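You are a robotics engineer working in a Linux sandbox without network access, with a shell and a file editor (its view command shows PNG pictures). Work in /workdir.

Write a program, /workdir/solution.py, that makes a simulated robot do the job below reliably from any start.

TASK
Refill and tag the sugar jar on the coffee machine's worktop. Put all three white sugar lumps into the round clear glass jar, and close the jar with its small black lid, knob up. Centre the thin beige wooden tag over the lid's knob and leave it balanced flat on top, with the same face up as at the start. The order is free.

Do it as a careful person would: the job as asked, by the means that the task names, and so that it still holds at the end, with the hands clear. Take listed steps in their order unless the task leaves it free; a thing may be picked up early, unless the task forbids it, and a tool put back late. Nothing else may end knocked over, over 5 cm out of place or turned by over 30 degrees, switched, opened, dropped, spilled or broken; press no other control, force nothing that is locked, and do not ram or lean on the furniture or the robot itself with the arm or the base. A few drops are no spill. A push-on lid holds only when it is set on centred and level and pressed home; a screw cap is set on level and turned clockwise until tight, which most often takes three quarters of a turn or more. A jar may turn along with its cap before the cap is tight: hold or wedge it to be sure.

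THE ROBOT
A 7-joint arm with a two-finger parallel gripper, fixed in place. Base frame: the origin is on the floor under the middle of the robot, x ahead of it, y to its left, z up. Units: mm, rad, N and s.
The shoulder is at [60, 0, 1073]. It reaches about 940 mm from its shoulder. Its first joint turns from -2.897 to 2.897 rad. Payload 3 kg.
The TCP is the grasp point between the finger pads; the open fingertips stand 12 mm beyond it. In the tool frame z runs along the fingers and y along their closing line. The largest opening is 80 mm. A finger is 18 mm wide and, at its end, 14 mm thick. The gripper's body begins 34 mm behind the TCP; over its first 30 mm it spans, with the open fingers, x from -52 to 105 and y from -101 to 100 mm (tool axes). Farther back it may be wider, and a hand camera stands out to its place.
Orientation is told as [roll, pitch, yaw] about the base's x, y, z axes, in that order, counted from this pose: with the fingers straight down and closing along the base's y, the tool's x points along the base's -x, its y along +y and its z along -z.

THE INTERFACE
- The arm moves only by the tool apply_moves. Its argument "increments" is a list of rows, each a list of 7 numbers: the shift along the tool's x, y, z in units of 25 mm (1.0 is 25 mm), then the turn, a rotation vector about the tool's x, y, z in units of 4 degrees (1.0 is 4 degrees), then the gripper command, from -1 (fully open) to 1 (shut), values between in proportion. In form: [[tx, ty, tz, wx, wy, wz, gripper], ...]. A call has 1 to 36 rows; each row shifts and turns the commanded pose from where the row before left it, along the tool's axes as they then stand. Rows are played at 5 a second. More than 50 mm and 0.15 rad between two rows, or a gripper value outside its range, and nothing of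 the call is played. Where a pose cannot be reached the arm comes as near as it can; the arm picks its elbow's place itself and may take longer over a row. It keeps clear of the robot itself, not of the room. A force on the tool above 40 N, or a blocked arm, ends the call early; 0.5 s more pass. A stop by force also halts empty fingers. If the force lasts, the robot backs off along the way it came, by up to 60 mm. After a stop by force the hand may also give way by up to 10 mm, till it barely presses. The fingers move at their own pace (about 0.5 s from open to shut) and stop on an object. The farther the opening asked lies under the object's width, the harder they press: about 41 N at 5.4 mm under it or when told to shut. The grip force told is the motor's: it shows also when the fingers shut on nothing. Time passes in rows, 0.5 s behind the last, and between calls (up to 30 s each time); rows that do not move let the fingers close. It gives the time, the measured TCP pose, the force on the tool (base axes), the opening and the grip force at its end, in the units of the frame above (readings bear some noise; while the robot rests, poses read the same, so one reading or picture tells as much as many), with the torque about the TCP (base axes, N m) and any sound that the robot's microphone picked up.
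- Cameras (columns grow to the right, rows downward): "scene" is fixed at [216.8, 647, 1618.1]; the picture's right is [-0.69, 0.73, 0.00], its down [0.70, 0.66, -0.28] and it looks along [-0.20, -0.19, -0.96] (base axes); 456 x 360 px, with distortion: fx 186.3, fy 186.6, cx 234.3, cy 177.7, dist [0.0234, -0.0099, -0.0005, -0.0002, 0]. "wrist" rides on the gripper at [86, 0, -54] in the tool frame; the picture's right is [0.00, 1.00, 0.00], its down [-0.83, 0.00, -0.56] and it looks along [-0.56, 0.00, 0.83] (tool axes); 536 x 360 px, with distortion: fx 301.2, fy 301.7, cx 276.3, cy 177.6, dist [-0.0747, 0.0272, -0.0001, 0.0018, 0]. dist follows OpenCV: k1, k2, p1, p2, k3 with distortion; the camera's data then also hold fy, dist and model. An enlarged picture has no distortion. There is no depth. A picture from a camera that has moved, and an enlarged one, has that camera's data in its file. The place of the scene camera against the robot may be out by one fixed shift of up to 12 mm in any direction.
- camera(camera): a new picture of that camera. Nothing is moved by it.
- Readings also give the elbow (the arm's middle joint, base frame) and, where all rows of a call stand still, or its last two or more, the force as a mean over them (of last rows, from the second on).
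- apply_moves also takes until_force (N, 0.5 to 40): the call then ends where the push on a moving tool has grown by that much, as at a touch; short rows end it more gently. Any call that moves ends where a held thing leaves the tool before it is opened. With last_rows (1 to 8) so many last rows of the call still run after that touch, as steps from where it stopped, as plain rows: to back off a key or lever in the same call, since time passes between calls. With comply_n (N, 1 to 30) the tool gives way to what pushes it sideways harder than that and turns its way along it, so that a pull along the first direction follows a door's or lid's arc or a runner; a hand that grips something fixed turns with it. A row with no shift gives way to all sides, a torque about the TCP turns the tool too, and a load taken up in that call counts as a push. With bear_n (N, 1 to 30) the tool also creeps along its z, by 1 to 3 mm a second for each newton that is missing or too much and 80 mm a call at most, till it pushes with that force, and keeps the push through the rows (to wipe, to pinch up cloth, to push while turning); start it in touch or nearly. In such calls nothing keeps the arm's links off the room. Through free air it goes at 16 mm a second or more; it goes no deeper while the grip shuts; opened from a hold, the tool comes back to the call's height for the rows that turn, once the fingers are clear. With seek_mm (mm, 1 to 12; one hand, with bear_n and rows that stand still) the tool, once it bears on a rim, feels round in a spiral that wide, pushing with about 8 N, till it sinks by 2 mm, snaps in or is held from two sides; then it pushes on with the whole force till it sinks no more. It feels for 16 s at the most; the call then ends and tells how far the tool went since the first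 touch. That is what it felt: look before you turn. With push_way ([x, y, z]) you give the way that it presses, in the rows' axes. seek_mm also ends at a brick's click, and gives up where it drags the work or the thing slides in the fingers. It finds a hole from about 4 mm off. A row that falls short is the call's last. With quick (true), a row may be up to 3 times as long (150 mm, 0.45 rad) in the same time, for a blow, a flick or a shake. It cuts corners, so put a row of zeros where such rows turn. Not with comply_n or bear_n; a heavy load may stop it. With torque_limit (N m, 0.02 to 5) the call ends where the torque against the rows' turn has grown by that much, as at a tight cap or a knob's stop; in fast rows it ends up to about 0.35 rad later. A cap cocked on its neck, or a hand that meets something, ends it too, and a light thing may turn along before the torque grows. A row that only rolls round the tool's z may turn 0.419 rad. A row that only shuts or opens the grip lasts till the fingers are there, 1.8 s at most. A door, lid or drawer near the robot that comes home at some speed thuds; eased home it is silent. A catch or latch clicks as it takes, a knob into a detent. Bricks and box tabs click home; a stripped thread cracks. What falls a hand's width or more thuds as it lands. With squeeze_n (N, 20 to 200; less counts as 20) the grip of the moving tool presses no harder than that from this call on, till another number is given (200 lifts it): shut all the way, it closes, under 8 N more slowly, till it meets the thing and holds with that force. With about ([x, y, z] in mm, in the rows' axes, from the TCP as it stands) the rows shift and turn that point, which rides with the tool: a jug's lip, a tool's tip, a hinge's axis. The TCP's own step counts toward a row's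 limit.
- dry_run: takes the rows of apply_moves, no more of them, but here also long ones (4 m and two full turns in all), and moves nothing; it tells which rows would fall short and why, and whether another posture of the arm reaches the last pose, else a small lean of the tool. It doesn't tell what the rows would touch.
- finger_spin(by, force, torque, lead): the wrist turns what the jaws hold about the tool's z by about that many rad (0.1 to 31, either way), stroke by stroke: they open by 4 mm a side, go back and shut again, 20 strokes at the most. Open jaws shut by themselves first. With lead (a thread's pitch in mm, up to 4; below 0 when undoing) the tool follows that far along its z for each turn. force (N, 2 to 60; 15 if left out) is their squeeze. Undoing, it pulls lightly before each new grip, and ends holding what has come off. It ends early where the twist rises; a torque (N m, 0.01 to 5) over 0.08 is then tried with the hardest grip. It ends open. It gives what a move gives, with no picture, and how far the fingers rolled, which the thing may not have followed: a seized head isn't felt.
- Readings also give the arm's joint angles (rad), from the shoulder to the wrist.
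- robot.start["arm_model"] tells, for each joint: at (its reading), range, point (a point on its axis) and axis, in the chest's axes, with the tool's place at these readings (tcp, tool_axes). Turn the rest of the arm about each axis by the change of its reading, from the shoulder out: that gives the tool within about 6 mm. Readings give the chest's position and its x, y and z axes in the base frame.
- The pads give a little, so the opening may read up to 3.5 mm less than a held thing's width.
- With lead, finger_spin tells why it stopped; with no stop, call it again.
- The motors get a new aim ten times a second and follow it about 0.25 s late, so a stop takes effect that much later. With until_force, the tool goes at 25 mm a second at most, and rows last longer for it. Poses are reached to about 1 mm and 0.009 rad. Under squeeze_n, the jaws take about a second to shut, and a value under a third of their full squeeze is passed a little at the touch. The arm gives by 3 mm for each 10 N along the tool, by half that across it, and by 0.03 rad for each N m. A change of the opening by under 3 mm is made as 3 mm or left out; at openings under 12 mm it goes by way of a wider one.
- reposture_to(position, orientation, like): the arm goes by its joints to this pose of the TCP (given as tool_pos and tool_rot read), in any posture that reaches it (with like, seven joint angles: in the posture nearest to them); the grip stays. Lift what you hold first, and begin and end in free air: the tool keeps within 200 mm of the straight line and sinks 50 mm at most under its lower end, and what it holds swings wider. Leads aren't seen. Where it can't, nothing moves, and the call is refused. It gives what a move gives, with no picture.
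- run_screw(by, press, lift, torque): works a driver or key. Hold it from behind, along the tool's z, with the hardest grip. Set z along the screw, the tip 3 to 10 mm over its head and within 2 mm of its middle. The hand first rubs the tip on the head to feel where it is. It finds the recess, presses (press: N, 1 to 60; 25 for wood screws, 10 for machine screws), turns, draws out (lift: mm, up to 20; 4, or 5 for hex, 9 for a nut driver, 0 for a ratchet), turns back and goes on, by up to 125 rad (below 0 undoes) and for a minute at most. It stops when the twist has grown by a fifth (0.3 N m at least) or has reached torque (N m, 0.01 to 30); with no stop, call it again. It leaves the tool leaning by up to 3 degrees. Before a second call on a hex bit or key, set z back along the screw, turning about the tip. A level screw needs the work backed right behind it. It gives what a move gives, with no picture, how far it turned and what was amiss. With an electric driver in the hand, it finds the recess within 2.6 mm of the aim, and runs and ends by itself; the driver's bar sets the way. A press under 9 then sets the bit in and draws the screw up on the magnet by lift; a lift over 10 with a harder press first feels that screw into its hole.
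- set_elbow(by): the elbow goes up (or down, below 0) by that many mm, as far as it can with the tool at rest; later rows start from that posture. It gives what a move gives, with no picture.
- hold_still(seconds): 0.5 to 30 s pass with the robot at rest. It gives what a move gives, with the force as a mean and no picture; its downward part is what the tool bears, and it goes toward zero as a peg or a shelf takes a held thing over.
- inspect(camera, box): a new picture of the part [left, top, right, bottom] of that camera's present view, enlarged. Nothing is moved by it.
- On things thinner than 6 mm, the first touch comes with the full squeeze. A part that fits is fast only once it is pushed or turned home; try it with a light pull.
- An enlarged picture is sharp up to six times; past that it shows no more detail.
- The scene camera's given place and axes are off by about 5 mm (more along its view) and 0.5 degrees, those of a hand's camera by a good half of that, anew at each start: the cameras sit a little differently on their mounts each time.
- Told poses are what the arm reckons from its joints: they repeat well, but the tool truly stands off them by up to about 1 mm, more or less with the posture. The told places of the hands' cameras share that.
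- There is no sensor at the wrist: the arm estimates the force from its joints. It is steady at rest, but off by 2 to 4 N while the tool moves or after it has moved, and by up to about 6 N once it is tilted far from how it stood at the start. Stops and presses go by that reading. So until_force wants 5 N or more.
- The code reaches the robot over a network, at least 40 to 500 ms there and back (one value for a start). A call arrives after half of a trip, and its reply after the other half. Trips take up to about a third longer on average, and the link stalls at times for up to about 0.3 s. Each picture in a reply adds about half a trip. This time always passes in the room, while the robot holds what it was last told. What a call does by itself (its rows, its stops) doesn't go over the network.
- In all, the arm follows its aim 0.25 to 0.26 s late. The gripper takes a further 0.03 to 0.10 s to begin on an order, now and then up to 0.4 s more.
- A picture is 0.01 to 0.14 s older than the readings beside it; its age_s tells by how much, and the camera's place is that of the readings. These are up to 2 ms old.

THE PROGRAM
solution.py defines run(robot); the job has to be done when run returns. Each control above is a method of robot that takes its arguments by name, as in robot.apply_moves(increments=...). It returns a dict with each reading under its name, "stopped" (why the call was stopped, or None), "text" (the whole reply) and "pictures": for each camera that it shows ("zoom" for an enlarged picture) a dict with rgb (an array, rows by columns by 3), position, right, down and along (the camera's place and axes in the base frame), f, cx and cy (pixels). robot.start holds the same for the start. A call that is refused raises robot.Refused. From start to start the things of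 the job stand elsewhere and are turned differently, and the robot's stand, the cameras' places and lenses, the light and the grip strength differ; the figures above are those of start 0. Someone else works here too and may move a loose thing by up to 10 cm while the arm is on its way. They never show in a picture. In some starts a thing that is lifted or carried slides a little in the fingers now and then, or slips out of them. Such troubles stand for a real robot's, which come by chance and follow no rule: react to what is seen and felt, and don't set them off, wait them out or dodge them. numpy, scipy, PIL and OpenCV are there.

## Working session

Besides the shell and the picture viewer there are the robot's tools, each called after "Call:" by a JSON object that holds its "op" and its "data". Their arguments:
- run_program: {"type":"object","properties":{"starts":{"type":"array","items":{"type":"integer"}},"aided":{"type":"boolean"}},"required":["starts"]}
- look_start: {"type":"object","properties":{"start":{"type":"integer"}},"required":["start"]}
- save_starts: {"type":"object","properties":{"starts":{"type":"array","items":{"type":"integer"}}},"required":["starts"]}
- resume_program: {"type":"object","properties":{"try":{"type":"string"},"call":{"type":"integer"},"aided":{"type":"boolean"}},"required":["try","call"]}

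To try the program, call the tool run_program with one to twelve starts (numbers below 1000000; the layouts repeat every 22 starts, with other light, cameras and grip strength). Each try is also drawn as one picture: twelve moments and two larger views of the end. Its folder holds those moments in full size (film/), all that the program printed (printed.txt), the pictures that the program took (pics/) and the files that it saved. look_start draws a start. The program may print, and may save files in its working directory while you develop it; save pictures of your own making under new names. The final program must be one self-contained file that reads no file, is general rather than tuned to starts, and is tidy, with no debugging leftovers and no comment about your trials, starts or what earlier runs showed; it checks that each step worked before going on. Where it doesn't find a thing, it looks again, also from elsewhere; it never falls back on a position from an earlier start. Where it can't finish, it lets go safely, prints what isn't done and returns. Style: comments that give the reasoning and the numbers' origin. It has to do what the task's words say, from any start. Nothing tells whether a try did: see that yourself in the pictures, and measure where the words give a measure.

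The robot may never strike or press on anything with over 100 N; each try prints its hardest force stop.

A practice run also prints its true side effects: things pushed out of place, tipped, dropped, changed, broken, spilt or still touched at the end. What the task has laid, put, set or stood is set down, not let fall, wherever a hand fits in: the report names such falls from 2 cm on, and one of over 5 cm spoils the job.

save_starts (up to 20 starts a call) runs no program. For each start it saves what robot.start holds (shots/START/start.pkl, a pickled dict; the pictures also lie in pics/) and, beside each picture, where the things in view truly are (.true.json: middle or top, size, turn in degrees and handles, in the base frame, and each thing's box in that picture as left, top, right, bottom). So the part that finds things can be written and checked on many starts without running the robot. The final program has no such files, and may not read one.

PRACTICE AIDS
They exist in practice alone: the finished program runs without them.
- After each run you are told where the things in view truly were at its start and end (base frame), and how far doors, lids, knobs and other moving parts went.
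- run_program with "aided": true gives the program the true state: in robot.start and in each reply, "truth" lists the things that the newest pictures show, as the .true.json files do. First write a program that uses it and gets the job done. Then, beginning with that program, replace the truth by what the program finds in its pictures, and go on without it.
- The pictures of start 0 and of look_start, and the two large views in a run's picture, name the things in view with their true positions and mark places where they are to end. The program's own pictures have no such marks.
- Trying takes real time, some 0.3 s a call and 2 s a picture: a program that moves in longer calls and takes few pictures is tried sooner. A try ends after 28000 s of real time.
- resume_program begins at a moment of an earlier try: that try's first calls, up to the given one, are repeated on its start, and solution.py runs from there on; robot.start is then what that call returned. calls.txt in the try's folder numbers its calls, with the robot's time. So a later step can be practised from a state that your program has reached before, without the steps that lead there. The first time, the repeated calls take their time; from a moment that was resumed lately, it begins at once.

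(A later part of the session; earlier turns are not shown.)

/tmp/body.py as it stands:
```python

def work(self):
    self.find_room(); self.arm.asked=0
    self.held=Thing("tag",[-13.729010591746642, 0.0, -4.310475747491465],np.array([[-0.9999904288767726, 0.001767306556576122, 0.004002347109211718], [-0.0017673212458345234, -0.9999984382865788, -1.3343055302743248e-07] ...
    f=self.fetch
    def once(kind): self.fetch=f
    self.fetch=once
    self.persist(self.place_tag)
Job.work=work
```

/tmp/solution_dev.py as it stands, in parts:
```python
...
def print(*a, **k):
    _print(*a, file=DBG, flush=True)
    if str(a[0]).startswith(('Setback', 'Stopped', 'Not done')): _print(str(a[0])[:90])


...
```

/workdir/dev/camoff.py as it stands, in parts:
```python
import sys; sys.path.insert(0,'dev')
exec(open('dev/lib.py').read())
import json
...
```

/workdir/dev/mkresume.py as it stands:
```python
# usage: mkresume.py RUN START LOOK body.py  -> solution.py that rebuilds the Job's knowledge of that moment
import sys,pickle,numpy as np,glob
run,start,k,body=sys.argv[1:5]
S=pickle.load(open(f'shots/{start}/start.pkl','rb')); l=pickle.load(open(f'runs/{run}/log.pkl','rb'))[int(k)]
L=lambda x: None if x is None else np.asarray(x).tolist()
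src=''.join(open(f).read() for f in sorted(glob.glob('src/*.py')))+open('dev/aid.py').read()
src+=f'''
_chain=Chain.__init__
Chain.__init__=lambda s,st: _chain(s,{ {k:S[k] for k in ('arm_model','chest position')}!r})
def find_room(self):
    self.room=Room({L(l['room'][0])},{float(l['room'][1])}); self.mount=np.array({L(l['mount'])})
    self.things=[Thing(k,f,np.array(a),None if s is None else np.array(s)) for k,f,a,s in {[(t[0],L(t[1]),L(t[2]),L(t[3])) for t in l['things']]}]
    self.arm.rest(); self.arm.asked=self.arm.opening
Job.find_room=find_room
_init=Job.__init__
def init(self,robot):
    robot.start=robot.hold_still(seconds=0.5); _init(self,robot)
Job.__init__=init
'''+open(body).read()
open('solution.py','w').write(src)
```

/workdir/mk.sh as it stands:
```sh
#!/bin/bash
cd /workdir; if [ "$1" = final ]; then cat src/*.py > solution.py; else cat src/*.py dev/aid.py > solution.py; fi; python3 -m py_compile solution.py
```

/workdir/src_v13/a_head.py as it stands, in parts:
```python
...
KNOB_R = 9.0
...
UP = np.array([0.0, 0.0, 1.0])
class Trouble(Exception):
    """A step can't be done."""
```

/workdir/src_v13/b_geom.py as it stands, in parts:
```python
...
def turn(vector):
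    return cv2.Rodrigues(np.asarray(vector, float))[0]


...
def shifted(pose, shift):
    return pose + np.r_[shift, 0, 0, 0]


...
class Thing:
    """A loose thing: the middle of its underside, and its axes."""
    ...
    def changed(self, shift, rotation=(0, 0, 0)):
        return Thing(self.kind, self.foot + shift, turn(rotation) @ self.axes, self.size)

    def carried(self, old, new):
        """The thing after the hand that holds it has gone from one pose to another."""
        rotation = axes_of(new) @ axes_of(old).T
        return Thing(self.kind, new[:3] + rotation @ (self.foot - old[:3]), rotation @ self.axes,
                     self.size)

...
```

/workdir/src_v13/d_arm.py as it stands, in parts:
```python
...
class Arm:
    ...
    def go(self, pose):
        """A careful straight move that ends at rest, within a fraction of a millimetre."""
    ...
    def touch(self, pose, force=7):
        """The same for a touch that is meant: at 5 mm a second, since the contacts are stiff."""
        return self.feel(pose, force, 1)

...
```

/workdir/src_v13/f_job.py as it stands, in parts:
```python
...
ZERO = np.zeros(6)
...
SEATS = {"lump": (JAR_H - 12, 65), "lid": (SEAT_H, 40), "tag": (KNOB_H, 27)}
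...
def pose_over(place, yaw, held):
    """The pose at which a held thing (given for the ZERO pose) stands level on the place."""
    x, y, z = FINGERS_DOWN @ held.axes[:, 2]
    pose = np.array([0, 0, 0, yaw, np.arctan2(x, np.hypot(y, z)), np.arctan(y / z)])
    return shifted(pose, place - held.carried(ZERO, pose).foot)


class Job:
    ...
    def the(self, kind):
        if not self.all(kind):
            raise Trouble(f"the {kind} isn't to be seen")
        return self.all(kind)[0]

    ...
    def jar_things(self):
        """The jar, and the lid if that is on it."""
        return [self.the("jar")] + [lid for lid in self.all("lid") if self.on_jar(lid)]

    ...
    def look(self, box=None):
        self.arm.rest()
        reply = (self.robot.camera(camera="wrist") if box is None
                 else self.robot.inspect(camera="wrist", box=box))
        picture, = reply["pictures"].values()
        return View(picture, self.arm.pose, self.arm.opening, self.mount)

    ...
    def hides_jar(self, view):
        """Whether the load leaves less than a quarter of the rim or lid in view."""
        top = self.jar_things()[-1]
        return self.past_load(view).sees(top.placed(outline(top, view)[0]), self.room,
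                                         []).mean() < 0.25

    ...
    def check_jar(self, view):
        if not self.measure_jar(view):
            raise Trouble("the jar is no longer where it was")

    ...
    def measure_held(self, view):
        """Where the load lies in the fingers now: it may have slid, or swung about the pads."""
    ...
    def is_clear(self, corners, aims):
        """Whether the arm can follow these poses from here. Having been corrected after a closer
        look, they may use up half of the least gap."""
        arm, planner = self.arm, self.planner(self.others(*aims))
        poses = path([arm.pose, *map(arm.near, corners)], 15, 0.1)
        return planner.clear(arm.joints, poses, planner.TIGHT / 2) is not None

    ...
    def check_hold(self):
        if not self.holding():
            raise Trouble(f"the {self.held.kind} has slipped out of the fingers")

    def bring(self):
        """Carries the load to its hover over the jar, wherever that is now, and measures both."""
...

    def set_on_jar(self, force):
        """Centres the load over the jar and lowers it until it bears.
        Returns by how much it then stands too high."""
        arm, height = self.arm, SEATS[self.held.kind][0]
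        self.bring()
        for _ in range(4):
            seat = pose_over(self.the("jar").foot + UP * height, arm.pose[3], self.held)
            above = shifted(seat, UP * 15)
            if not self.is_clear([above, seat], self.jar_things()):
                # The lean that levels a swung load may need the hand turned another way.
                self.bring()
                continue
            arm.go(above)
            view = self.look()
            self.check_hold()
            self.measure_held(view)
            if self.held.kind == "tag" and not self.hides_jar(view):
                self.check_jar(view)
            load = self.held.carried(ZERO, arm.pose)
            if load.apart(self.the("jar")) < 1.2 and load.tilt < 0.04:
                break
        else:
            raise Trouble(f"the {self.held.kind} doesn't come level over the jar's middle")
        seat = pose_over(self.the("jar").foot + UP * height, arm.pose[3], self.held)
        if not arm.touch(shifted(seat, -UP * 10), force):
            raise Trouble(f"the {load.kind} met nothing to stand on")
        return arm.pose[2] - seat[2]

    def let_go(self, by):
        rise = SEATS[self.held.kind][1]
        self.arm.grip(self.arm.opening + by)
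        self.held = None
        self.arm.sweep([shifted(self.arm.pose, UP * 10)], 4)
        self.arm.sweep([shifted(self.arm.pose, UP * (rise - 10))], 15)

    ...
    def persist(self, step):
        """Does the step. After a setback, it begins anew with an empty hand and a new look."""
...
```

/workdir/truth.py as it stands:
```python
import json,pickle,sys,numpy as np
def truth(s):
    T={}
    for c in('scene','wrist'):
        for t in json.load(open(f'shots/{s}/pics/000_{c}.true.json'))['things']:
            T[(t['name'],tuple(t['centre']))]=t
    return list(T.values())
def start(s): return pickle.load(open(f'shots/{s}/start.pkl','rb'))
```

View /tmp/m.png

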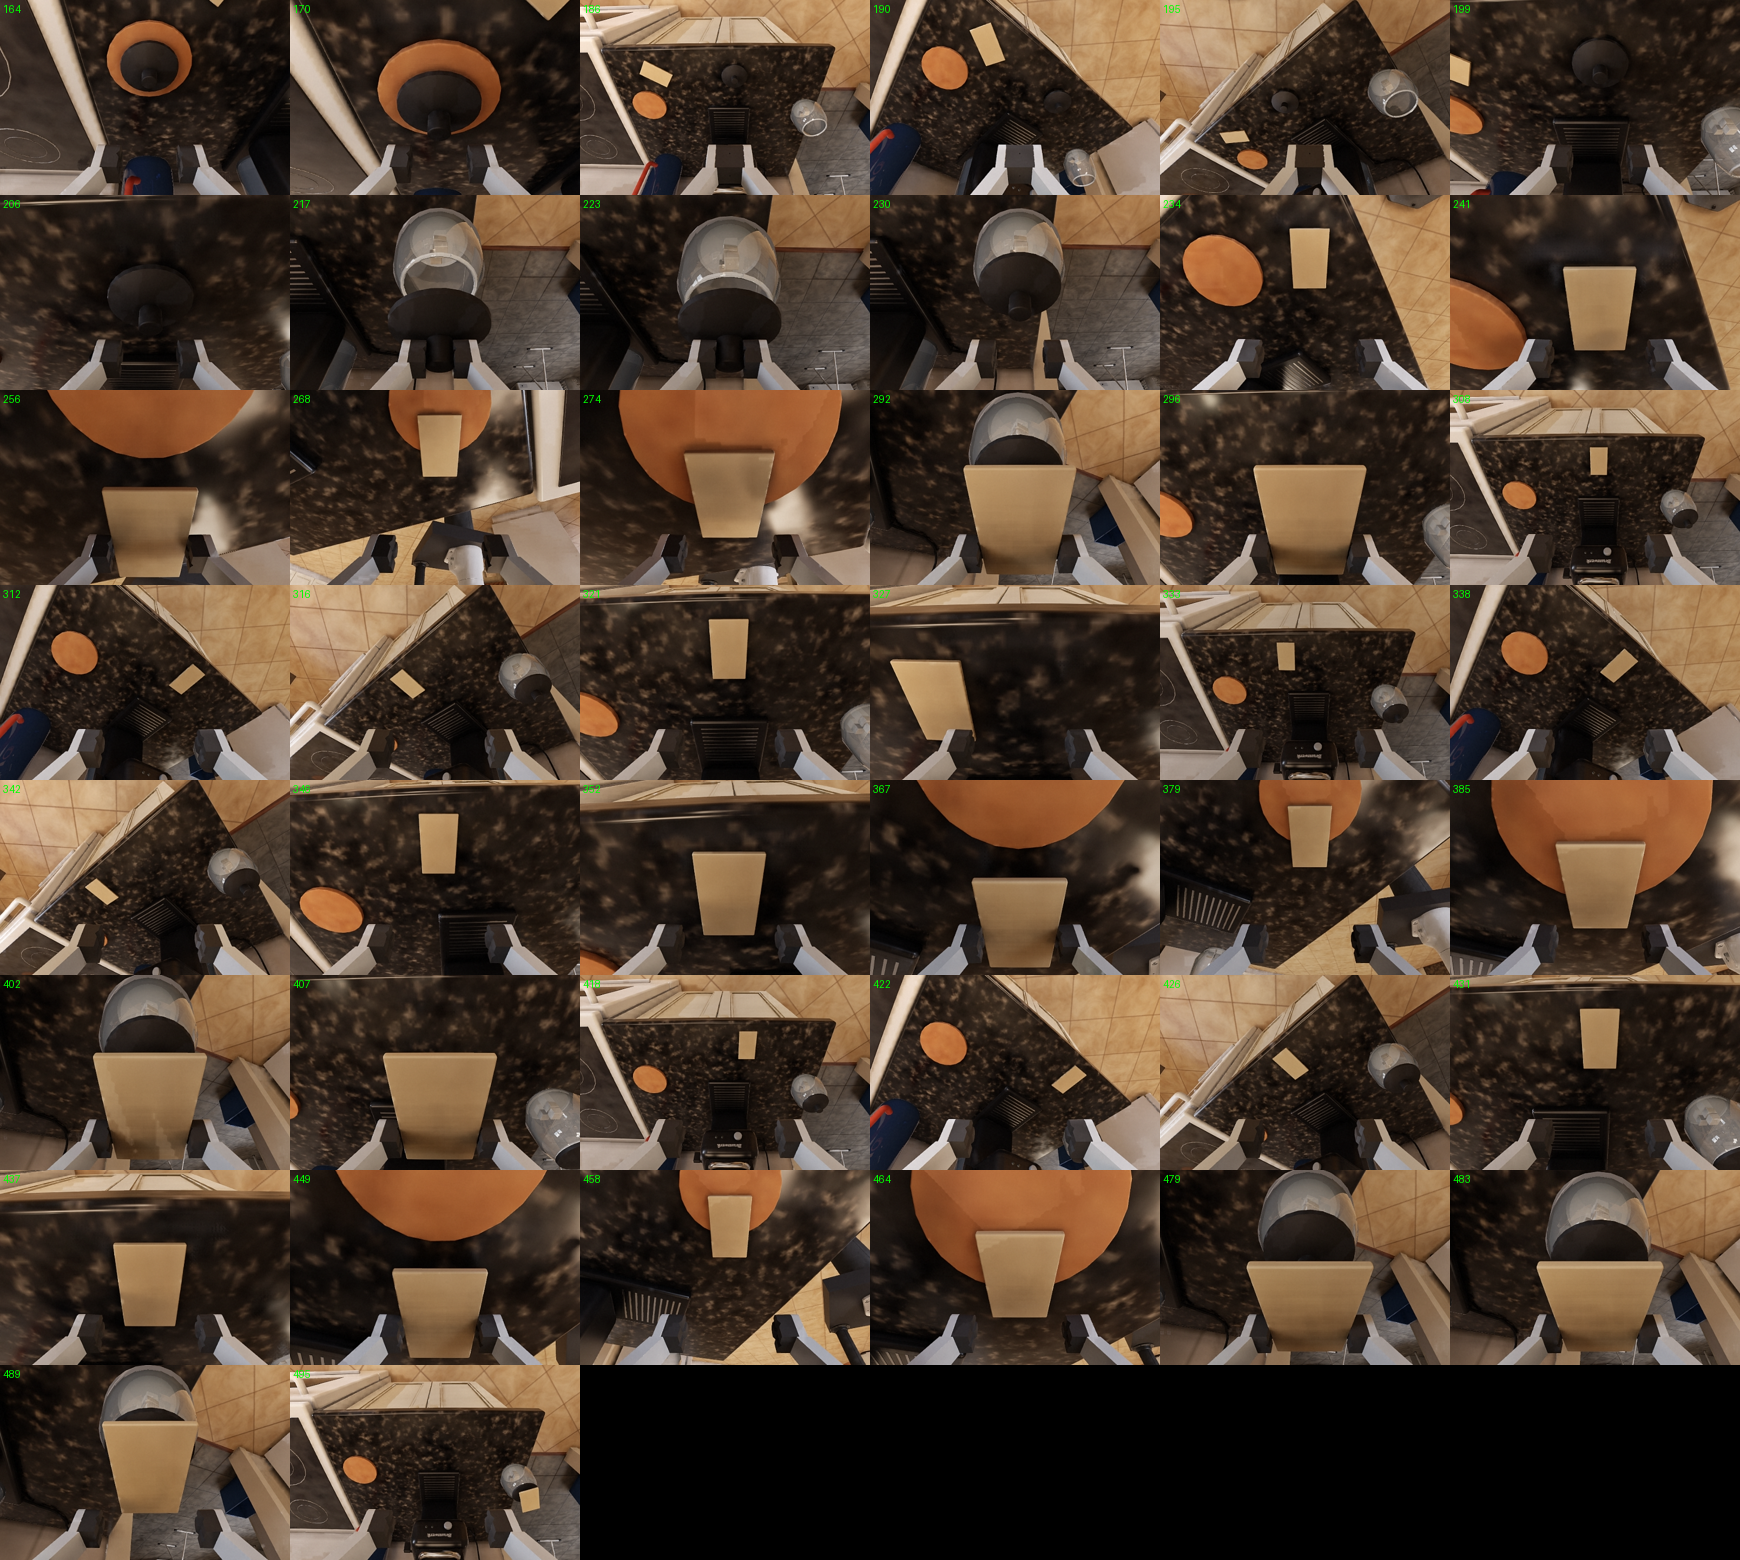

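```bash
cd /workdir && cat > solution.py <<'E'
def run(robot):
    s = robot.hold_still(seconds=0.5)
    print({k: s[k] for k in ("tool_pos","tool_rot","gripper_width","joint angles")})
    r = robot.camera(camera="wrist")
    T = r["truth"]; T = T["things"] if isinstance(T, dict) else T
    print([{k:t[k] for k in ("centre","tilt","yaw","foot_top_z")} for t in T if "tag" in t["name"]])
E
```

```text
(no output)
```

Call:
{"op": "resume_program", "data": {"try": "057_start185", "call": 251, "aided": true}}

```text
start 185: the program ran to its end; ended at 468 s after 2 calls; force stops 0; side effects: wooden jar tag is still touched; picture: runs/058_start185/film.png
truly, at the start (base frame, mm): sugar lump middle [418.0, 407.0, 921.0], turned -74.0 degrees; sugar lump jar middle [332.0, 750.0, 962.0], turned -150.0 degrees; sugar lump middle [388.0, 446.0, 921.0], turned -21.0 degrees; sugar lump middle [610.0, 477.0, 921.0], turned -177.0 degrees; sugar jar lid middle [679.0, 382.0, 941.0], turned -45.0 degrees; wooden jar tag middle [565.0, 337.0, 917.0], turned 103.0 degrees; brewer pod lid middle [546.0, 616.0, 1190.0], turned to -0.0 degrees (shut 0.0, open 85.0); brewer cup size dial middle [621.0, 581.0, 1119.0], turned to 0.0 degrees (shut 0.0, open 90.0); cork coaster middle [679.0, 382.0, 919.0], turned -45.0 degrees
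truly, at the end (base frame, mm): sugar lump jar middle [332.0, 749.0, 962.0], turned -151.0 degrees; sugar lump middle [330.0, 748.0, 927.0], turned -53.0 degrees; sugar lump middle [330.0, 751.0, 939.0], turned -135.0 degrees; sugar jar lid middle [331.0, 749.0, 1022.0], turned -38.0 degrees; wooden jar tag middle [329.0, 746.0, 1065.0], turned 68.0 degrees; pod coffee brewer middle [608.0, 679.0, 1043.0], turned -45.0 degrees; brewer pod lid middle [546.0, 616.0, 1190.0], turned to -0.0 degrees (shut 0.0, open 85.0); brewer water tank middle [677.0, 748.0, 1033.0], turned -45.0 degrees; pod coffee brewer cord middle [662.0, 938.0, 951.0]; pod coffee brewer plug middle [680.0, 991.0, 1085.0], turned -45.0 degrees
truly, parts that move: brewer pod lid turns from 0 (shut) to 85 (open) degrees: -0 at the start, -0 to -0 on the way, -0 at the end; brewer cup size dial turns from 0 (shut) to 90 (open) degrees: 0 at the start, 0 to 0 on the way, 0 at the end; coffee corner cupboard right door turns from 0 (shut) to 100 (open) degrees: 0 at the start, 0 to 0 on the way, 0 at the end
{'tool_pos': [334.0, 759.6, 1072.4], 'tool_rot': [-0.004, -0.14, 1.181], 'gripper_width': 47.6, 'joint angles': [1.203, 0.977, 0.068, 0.59, -0.068, 1.436, 0.061]}
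[{'centre': [329.0, 746.0, 1065.0], 'tilt': 9, 'yaw': 68.0, 'foot_top_z': [1057.0, 1074.0]}]
```

Call:
{"op": "save_starts", "data": {"starts": [185]}}

```text
shots/185: start.pkl, pics/000_scene.true.json, pics/000_wrist.true.json
```

```bash
cd /workdir && python3 - <<'E'
import re
s=open('src/f_job.py').read()
a=s.index('    def set_on_jar(self, force):'); b=s.index('    def let_go(self, by):')
new='''    def seat_from_here(self):
        """The pose at which the load stands level on the jar; or None if the hand has no room to
        lean for that. The tag may then stay up to 10 degrees aslant: let go, it settles by 2 mm."""
        pose, load = self.arm.pose, self.held.carried(ZERO, self.arm.pose)
        place = self.the("jar").foot + UP * SEATS[load.kind][0]
        seats = [pose_over(place, pose[3], self.held)]
        if load.kind == "tag" and load.tilt < 0.175:
            seats.append(shifted(pose, place - load.foot + UP * KNOB_R * load.tilt))
        return next((seat for seat in seats
                     if self.is_clear([shifted(seat, UP * 15), seat], self.jar_things())), None)

    def set_on_jar(self, force):
        """Centres the load over the jar and lowers it until it bears.
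        Returns by how much it then stands too high."""
        arm, seat = self.arm, None
        for _ in range(4):
            if seat is None:
                self.bring()
                seat = self.seat_from_here()
            if seat is None:
                continue
            arm.go(shifted(seat, UP * 15))
            view = self.look()
            self.check_hold()
            self.measure_held(view)
            if self.held.kind == "tag" and not self.hides_jar(view):
                self.check_jar(view)
            seat = self.seat_from_here()
            if (seat is not None and np.linalg.norm((seat - arm.pose)[:2]) < 1.2
                    and np.linalg.norm((seat - arm.pose)[4:]) < 0.04):
                break
        else:
            raise Trouble(f"the {self.held.kind} doesn't come level over the jar's middle")
        if not arm.touch(shifted(seat, -UP * 10), force):
            raise Trouble(f"the {self.held.kind} met nothing to stand on")
        return arm.pose[2] - seat[2]

'''
open('src/f_job.py','w').write(s[:a]+new+s[b:])
E
awk 'length>100' src/*.py; sed -n '/def place_tag/,/self.tagged = True/p' src/f_job.py
```

```text
    def place_tag(self):
        if not self.closed:
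            self.close_jar()
        self.fetch("tag")
        if self.set_on_jar(6) > 4:
            raise Trouble("the tag doesn't lie on the knob")
        tag = Thing("tag", self.the("jar").foot + UP * KNOB_H,
                    turn(UP * self.held.carried(ZERO, self.arm.pose).yaw))
        self.things.append(tag)
        self.let_go(14)
        view = self.look()
        self.step_back()
        tag = self.confirm(tag, view)
        if tag.score < SURE["tag"] or tag.apart(self.the("lid")) > 3:
            raise Trouble("the tag doesn't lie flat and centred")
        for view in self.look_round(LOOKOUTS[:1]):
            self.confirm(tag, view)
        self.tagged = True
```

```bash
cd /workdir && ./mk.sh && python3 dev/sim.py 9 19 3 11 | cut -c1-250
```

```text
9 5 L[24,0] >[0,-9] L[-29,0] >[0,-9] L/[-42,-6] >[0,-9] lid[0,-9] >[0,-9] tag[58,0] >[157,0] deep[157,9] >[-135,9] end h 365 8s
19 6 L[12,0] >[0,0] L[-4,0] >[0,0] L[-1,0] >[0,0] lid[0,0] >[0,0] tag/[128,0] >[120,0] deep[120,0] >[0,0] end h 365 3s
3 6 L[-1,0] >[0,0] L[-18,0] >[0,0] L[29,0] >[0,0] lid[0,0] >[0,0] tag[135,0] >[162,0] deep[162,0] >[0,0] end h 365 2s
11 6 L[-12,-6] >[0,0] L/[89,17] >[0,0] L[-32,0] >[0,0] lid[0,0] >[0,0] tag[43,0] >[156,0] deep[156,0] >[0,0] end h 365 2s
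```

Call:
{"op": "run_program", "data": {"starts": [185], "aided": true}}

```text
start 185: the program ran to its end; ended at 586 s after 325 calls; force stops 0; side effects: none; picture: runs/060_start185/film.png
truly, at the start (base frame, mm): sugar lump middle [418.0, 407.0, 921.0], turned -74.0 degrees; sugar lump jar middle [332.0, 750.0, 962.0], turned -150.0 degrees; sugar lump middle [388.0, 446.0, 921.0], turned -21.0 degrees; sugar lump middle [610.0, 477.0, 921.0], turned -177.0 degrees; sugar jar lid middle [679.0, 382.0, 941.0], turned -45.0 degrees; wooden jar tag middle [565.0, 337.0, 917.0], turned 103.0 degrees; brewer pod lid middle [546.0, 616.0, 1190.0], turned to -0.0 degrees (shut 0.0, open 85.0); brewer cup size dial middle [621.0, 581.0, 1119.0], turned to 0.0 degrees (shut 0.0, open 90.0); cork coaster middle [679.0, 382.0, 919.0], turned -45.0 degrees
truly, at the end (base frame, mm): sugar lump middle [333.0, 773.0, 927.0], turned -17.0 degrees; sugar lump jar middle [331.0, 747.0, 962.0], turned -150.0 degrees; sugar lump middle [334.0, 750.0, 927.0], turned -46.0 degrees; sugar lump middle [351.0, 753.0, 929.0], turned 58.0 degrees; sugar jar lid middle [331.0, 747.0, 1022.0], turned 12.0 degrees; wooden jar tag middle [330.0, 746.0, 1042.0], turned 45.0 degrees; brew button middle [489.0, 588.0, 1114.0], slid to -0.0 (shut 0.0, open 3.0); brewer pod lid middle [546.0, 616.0, 1190.0], turned to -0.0 degrees (shut 0.0, open 85.0); brewer cup size dial middle [621.0, 581.0, 1119.0], turned to 0.0 degrees (shut 0.0, open 90.0); pod coffee brewer middle [608.0, 679.0, 1043.0], turned -45.0 degrees
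truly, parts that move: brewer pod lid turns from 0 (shut) to 85 (open) degrees: -0 at the start, -0 to -0 on the way, -0 at the end; brewer cup size dial turns from 0 (shut) to 90 (open) degrees: 0 at the start, 0 to 0 on the way, 0 at the end; brew button slides from 0 (shut) to 3 (open) mm: -0 at the start, -0 to -0 on the way, -0 at the end
Setback: the arm stopped in row 14: the held thing left the tool; the commanded pose is no
Setback: the lid is no longer where it was.
Setback: the arm stopped in row 12: the held thing left the tool; the commanded pose is no
```

```bash
cd /workdir && tail -16 runs/060_start185/dbg.txt | cut -c1-200; python3 - <<'E'
import pickle,numpy as np
L=pickle.load(open('runs/060_start185/log.pkl','rb'))
k=[i for i,l in enumerate(L) if l['tag'].startswith('bring') and l['held'] and l['held'][0]=='tag'][-1]; l=L[k]; h=l['held']; print(k,h,l['rd']['tool_rot'])
exec(open('dev/lib.py').read())
# what the program believed before it looked: the tag level with the hand at pitch -0.14, 14 mm ahead
pose=np.array([334.0,759.6,1072.4,1.181,-0.14,0.004])
t=Thing('tag',[329,746,1066],turn(UP*1.181)).carried(pose,ZERO); print(t.foot)
open('/tmp/body.py','w').write(f'''
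def work(self):
    self.find_room(); self.arm.asked=0
    self.things=[t.changed([0.5,2,0]) if t.kind in("jar","lid") else t for t in self.things]
    self.held=Thing("tag",{t.foot.tolist()},np.array({t.axes.tolist()})); self.closed=True; self.filled=3; self.home=self.the("jar").foot
    f=self.fetch; ap=self.approach
    def once(kind): self.fetch=f
    def stay(plan): self.approach=ap
    self.fetch=once; self.approach=stay
    self.persist(self.place_tag)
Job.work=work
''')
open('/tmp/k','w').write(str(k))
E
python3 dev/mkresume.py 060_start185 185 $(cat /tmp/k) /tmp/body.py; python3 -m py_compile solution.py
```

```text
[306|45|558s] approach: [-244.3   24.7  130.7] [ 0.  -8.8  0.1] open 62 q3 -0.24
  TRUTH in hand: tag [16.   0.2  3.5] tilt 0 w 47.2 (look 46)
   match [1.6 0.  0.1] [-0.  -0.4 -0. ] 0.53
[308|46|559s] measure_held: [15.2  0.   3.8] tilt 8.4 s0.00 err[ 0.7  0.4 -0.2] truetilt 0
[308|46|559s] measure_jar: True lid[-243.8   11.3   89. ] y45 t0.0 s0.96 err[-0.  -0.5 -0.4] truetilt 0
  TRUTH in hand: tag [16.1 -0.   2.8] tilt 0 w 47.2 (look 47)
   match [0. 0. 0.] [0. 0. 0.] 0.53
[314|47|566s] measure_held: [15.2  0.   3.8] tilt 8.4 s0.00 err[ 0.6  0.7 -0.8] truetilt 0
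[314|47|566s] measure_jar: True lid[-243.6   11.2   89. ] y45 t0.0 s0.99 err[ 0.1 -0.7 -0.4] truetilt 0
  [315] stop: stopped in row 20: the force on the tool changed by as much as was ask [341.2, 756.7, 1045.4] w 47.2 []
[315|47|571s] set_on_jar: -0.1
  TRUTH new place: tag [-244.1   10.3  125.4] tilt 0 (look 48)
[321|48|581s] confirm: tag[-243.7   10.7  125. ] y-90 t0.0 s0.92 err[ 0.6 -0.  -0.4] truetilt 0
[325|49|586s] confirm: tag[-244.7   11.1  125. ] y-90 t0.0 s1.00 err[ 0.2  0.9 -0.4] truetilt 0
cpu 48.544397806
END 
46 ('tag', array([-13.67405717,   0.        ,  -3.66158452]), array([[-9.88145404e-01,  5.97533473e-03,  1.53404547e-01],
       [-6.19992317e-03, -9.99980294e-01, -9.85685270e-04],
       [ 1.53395635e-01, -1.92509678e-03,  9.88162979e-01]]), array([85., 48.,  4.])) [0.0, -0.148, 0.778]
[-15.23  -0.53  -4.32]
```

Call:
{"op": "resume_program", "data": {"try": "057_start185", "call": 251, "aided": true}}

```text
start 185: the program ran to its end; ended at 497 s after 21 calls; force stops 0; side effects: none; picture: runs/061_start185/film.png
truly, at the start (base frame, mm): sugar lump middle [418.0, 407.0, 921.0], turned -74.0 degrees; sugar lump jar middle [332.0, 750.0, 962.0], turned -150.0 degrees; sugar lump middle [388.0, 446.0, 921.0], turned -21.0 degrees; sugar lump middle [610.0, 477.0, 921.0], turned -177.0 degrees; sugar jar lid middle [679.0, 382.0, 941.0], turned -45.0 degrees; wooden jar tag middle [565.0, 337.0, 917.0], turned 103.0 degrees; brewer pod lid middle [546.0, 616.0, 1190.0], turned to -0.0 degrees (shut 0.0, open 85.0); brewer cup size dial middle [621.0, 581.0, 1119.0], turned to 0.0 degrees (shut 0.0, open 90.0); cork coaster middle [679.0, 382.0, 919.0], turned -45.0 degrees
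truly, at the end (base frame, mm): sugar lump middle [347.0, 758.0, 927.0], turned 46.0 degrees; sugar lump jar middle [332.0, 749.0, 962.0], turned -151.0 degrees; sugar lump middle [330.0, 748.0, 927.0], turned -53.0 degrees; sugar lump middle [330.0, 751.0, 939.0], turned -135.0 degrees; sugar jar lid middle [331.0, 749.0, 1022.0], turned -38.0 degrees; wooden jar tag middle [330.0, 750.0, 1042.0], turned 68.0 degrees; brew button middle [489.0, 588.0, 1114.0], slid to -0.0 (shut 0.0, open 3.0); brewer pod lid middle [546.0, 616.0, 1190.0], turned to -0.0 degrees (shut 0.0, open 85.0); brewer cup size dial middle [621.0, 581.0, 1119.0], turned to 0.0 degrees (shut 0.0, open 90.0); pod coffee brewer middle [608.0, 679.0, 1043.0], turned -45.0 degrees
truly, parts that move: brewer pod lid turns from 0 (shut) to 85 (open) degrees: -0 at the start, -0 to -0 on the way, -0 at the end; brewer cup size dial turns from 0 (shut) to 90 (open) degrees: 0 at the start, 0 to 0 on the way, 0 at the end; brew button slides from 0 (shut) to 3 (open) mm: -0 at the start, -0 to -0 on the way, -0 at the end
```

```bash
cd /workdir && cut -c1-200 runs/061_start185/dbg.txt; ./mk.sh final; cp -r src src_v14
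```

```text
  TRUTH in hand: tag [16.7 -0.3 13.4] tilt 9 w 47.6 (look 0)
   match [-0.3  0.   3.3] [-0.  -8.6  0. ] 0.48
[4|0|470s] measure_held: [15.  -0.5  7.6] tilt 0.6 s0.00 err[0.5 0.8 6. ] truetilt 9
[4|0|470s] measure_jar: True lid[-245.6   12.7   89. ] y45 t0.0 s1.00 err[-0.3 -0.3 -0.4] truetilt 0
  TRUTH in hand: tag [16.  -0.3 13.1] tilt 9 w 47.6 (look 1)
   match [0. 0. 0.] [0. 0. 0.] 0.48
[10|1|476s] measure_held: [15.  -0.5  7.6] tilt 0.6 s0.00 err[0.3 0.2 5.6] truetilt 9
[10|1|476s] measure_jar: True lid[-245.5   12.3   89. ] y45 t0.0 s1.00 err[-0.6 -0.6 -0.4] truetilt 0
  [11] stop: stopped in row 18: the force on the tool changed by as much as was ask [335.5, 762.5, 1050.4] w 47.6 []
[11|1|481s] set_on_jar: -0.1
  TRUTH new place: tag [-247.    13.1  125.4] tilt 0 (look 2)
[17|2|492s] confirm: tag[-246.7   13.3  125. ] y113 t0.0 s0.93 err[ 0.3 -0.  -0.4] truetilt 0
[21|3|496s] confirm: tag[-247.2   13.7  125. ] y113 t0.0 s1.00 err[ 0.3  0.6 -0.4] truetilt 0
cpu 1.17023224
END 
```

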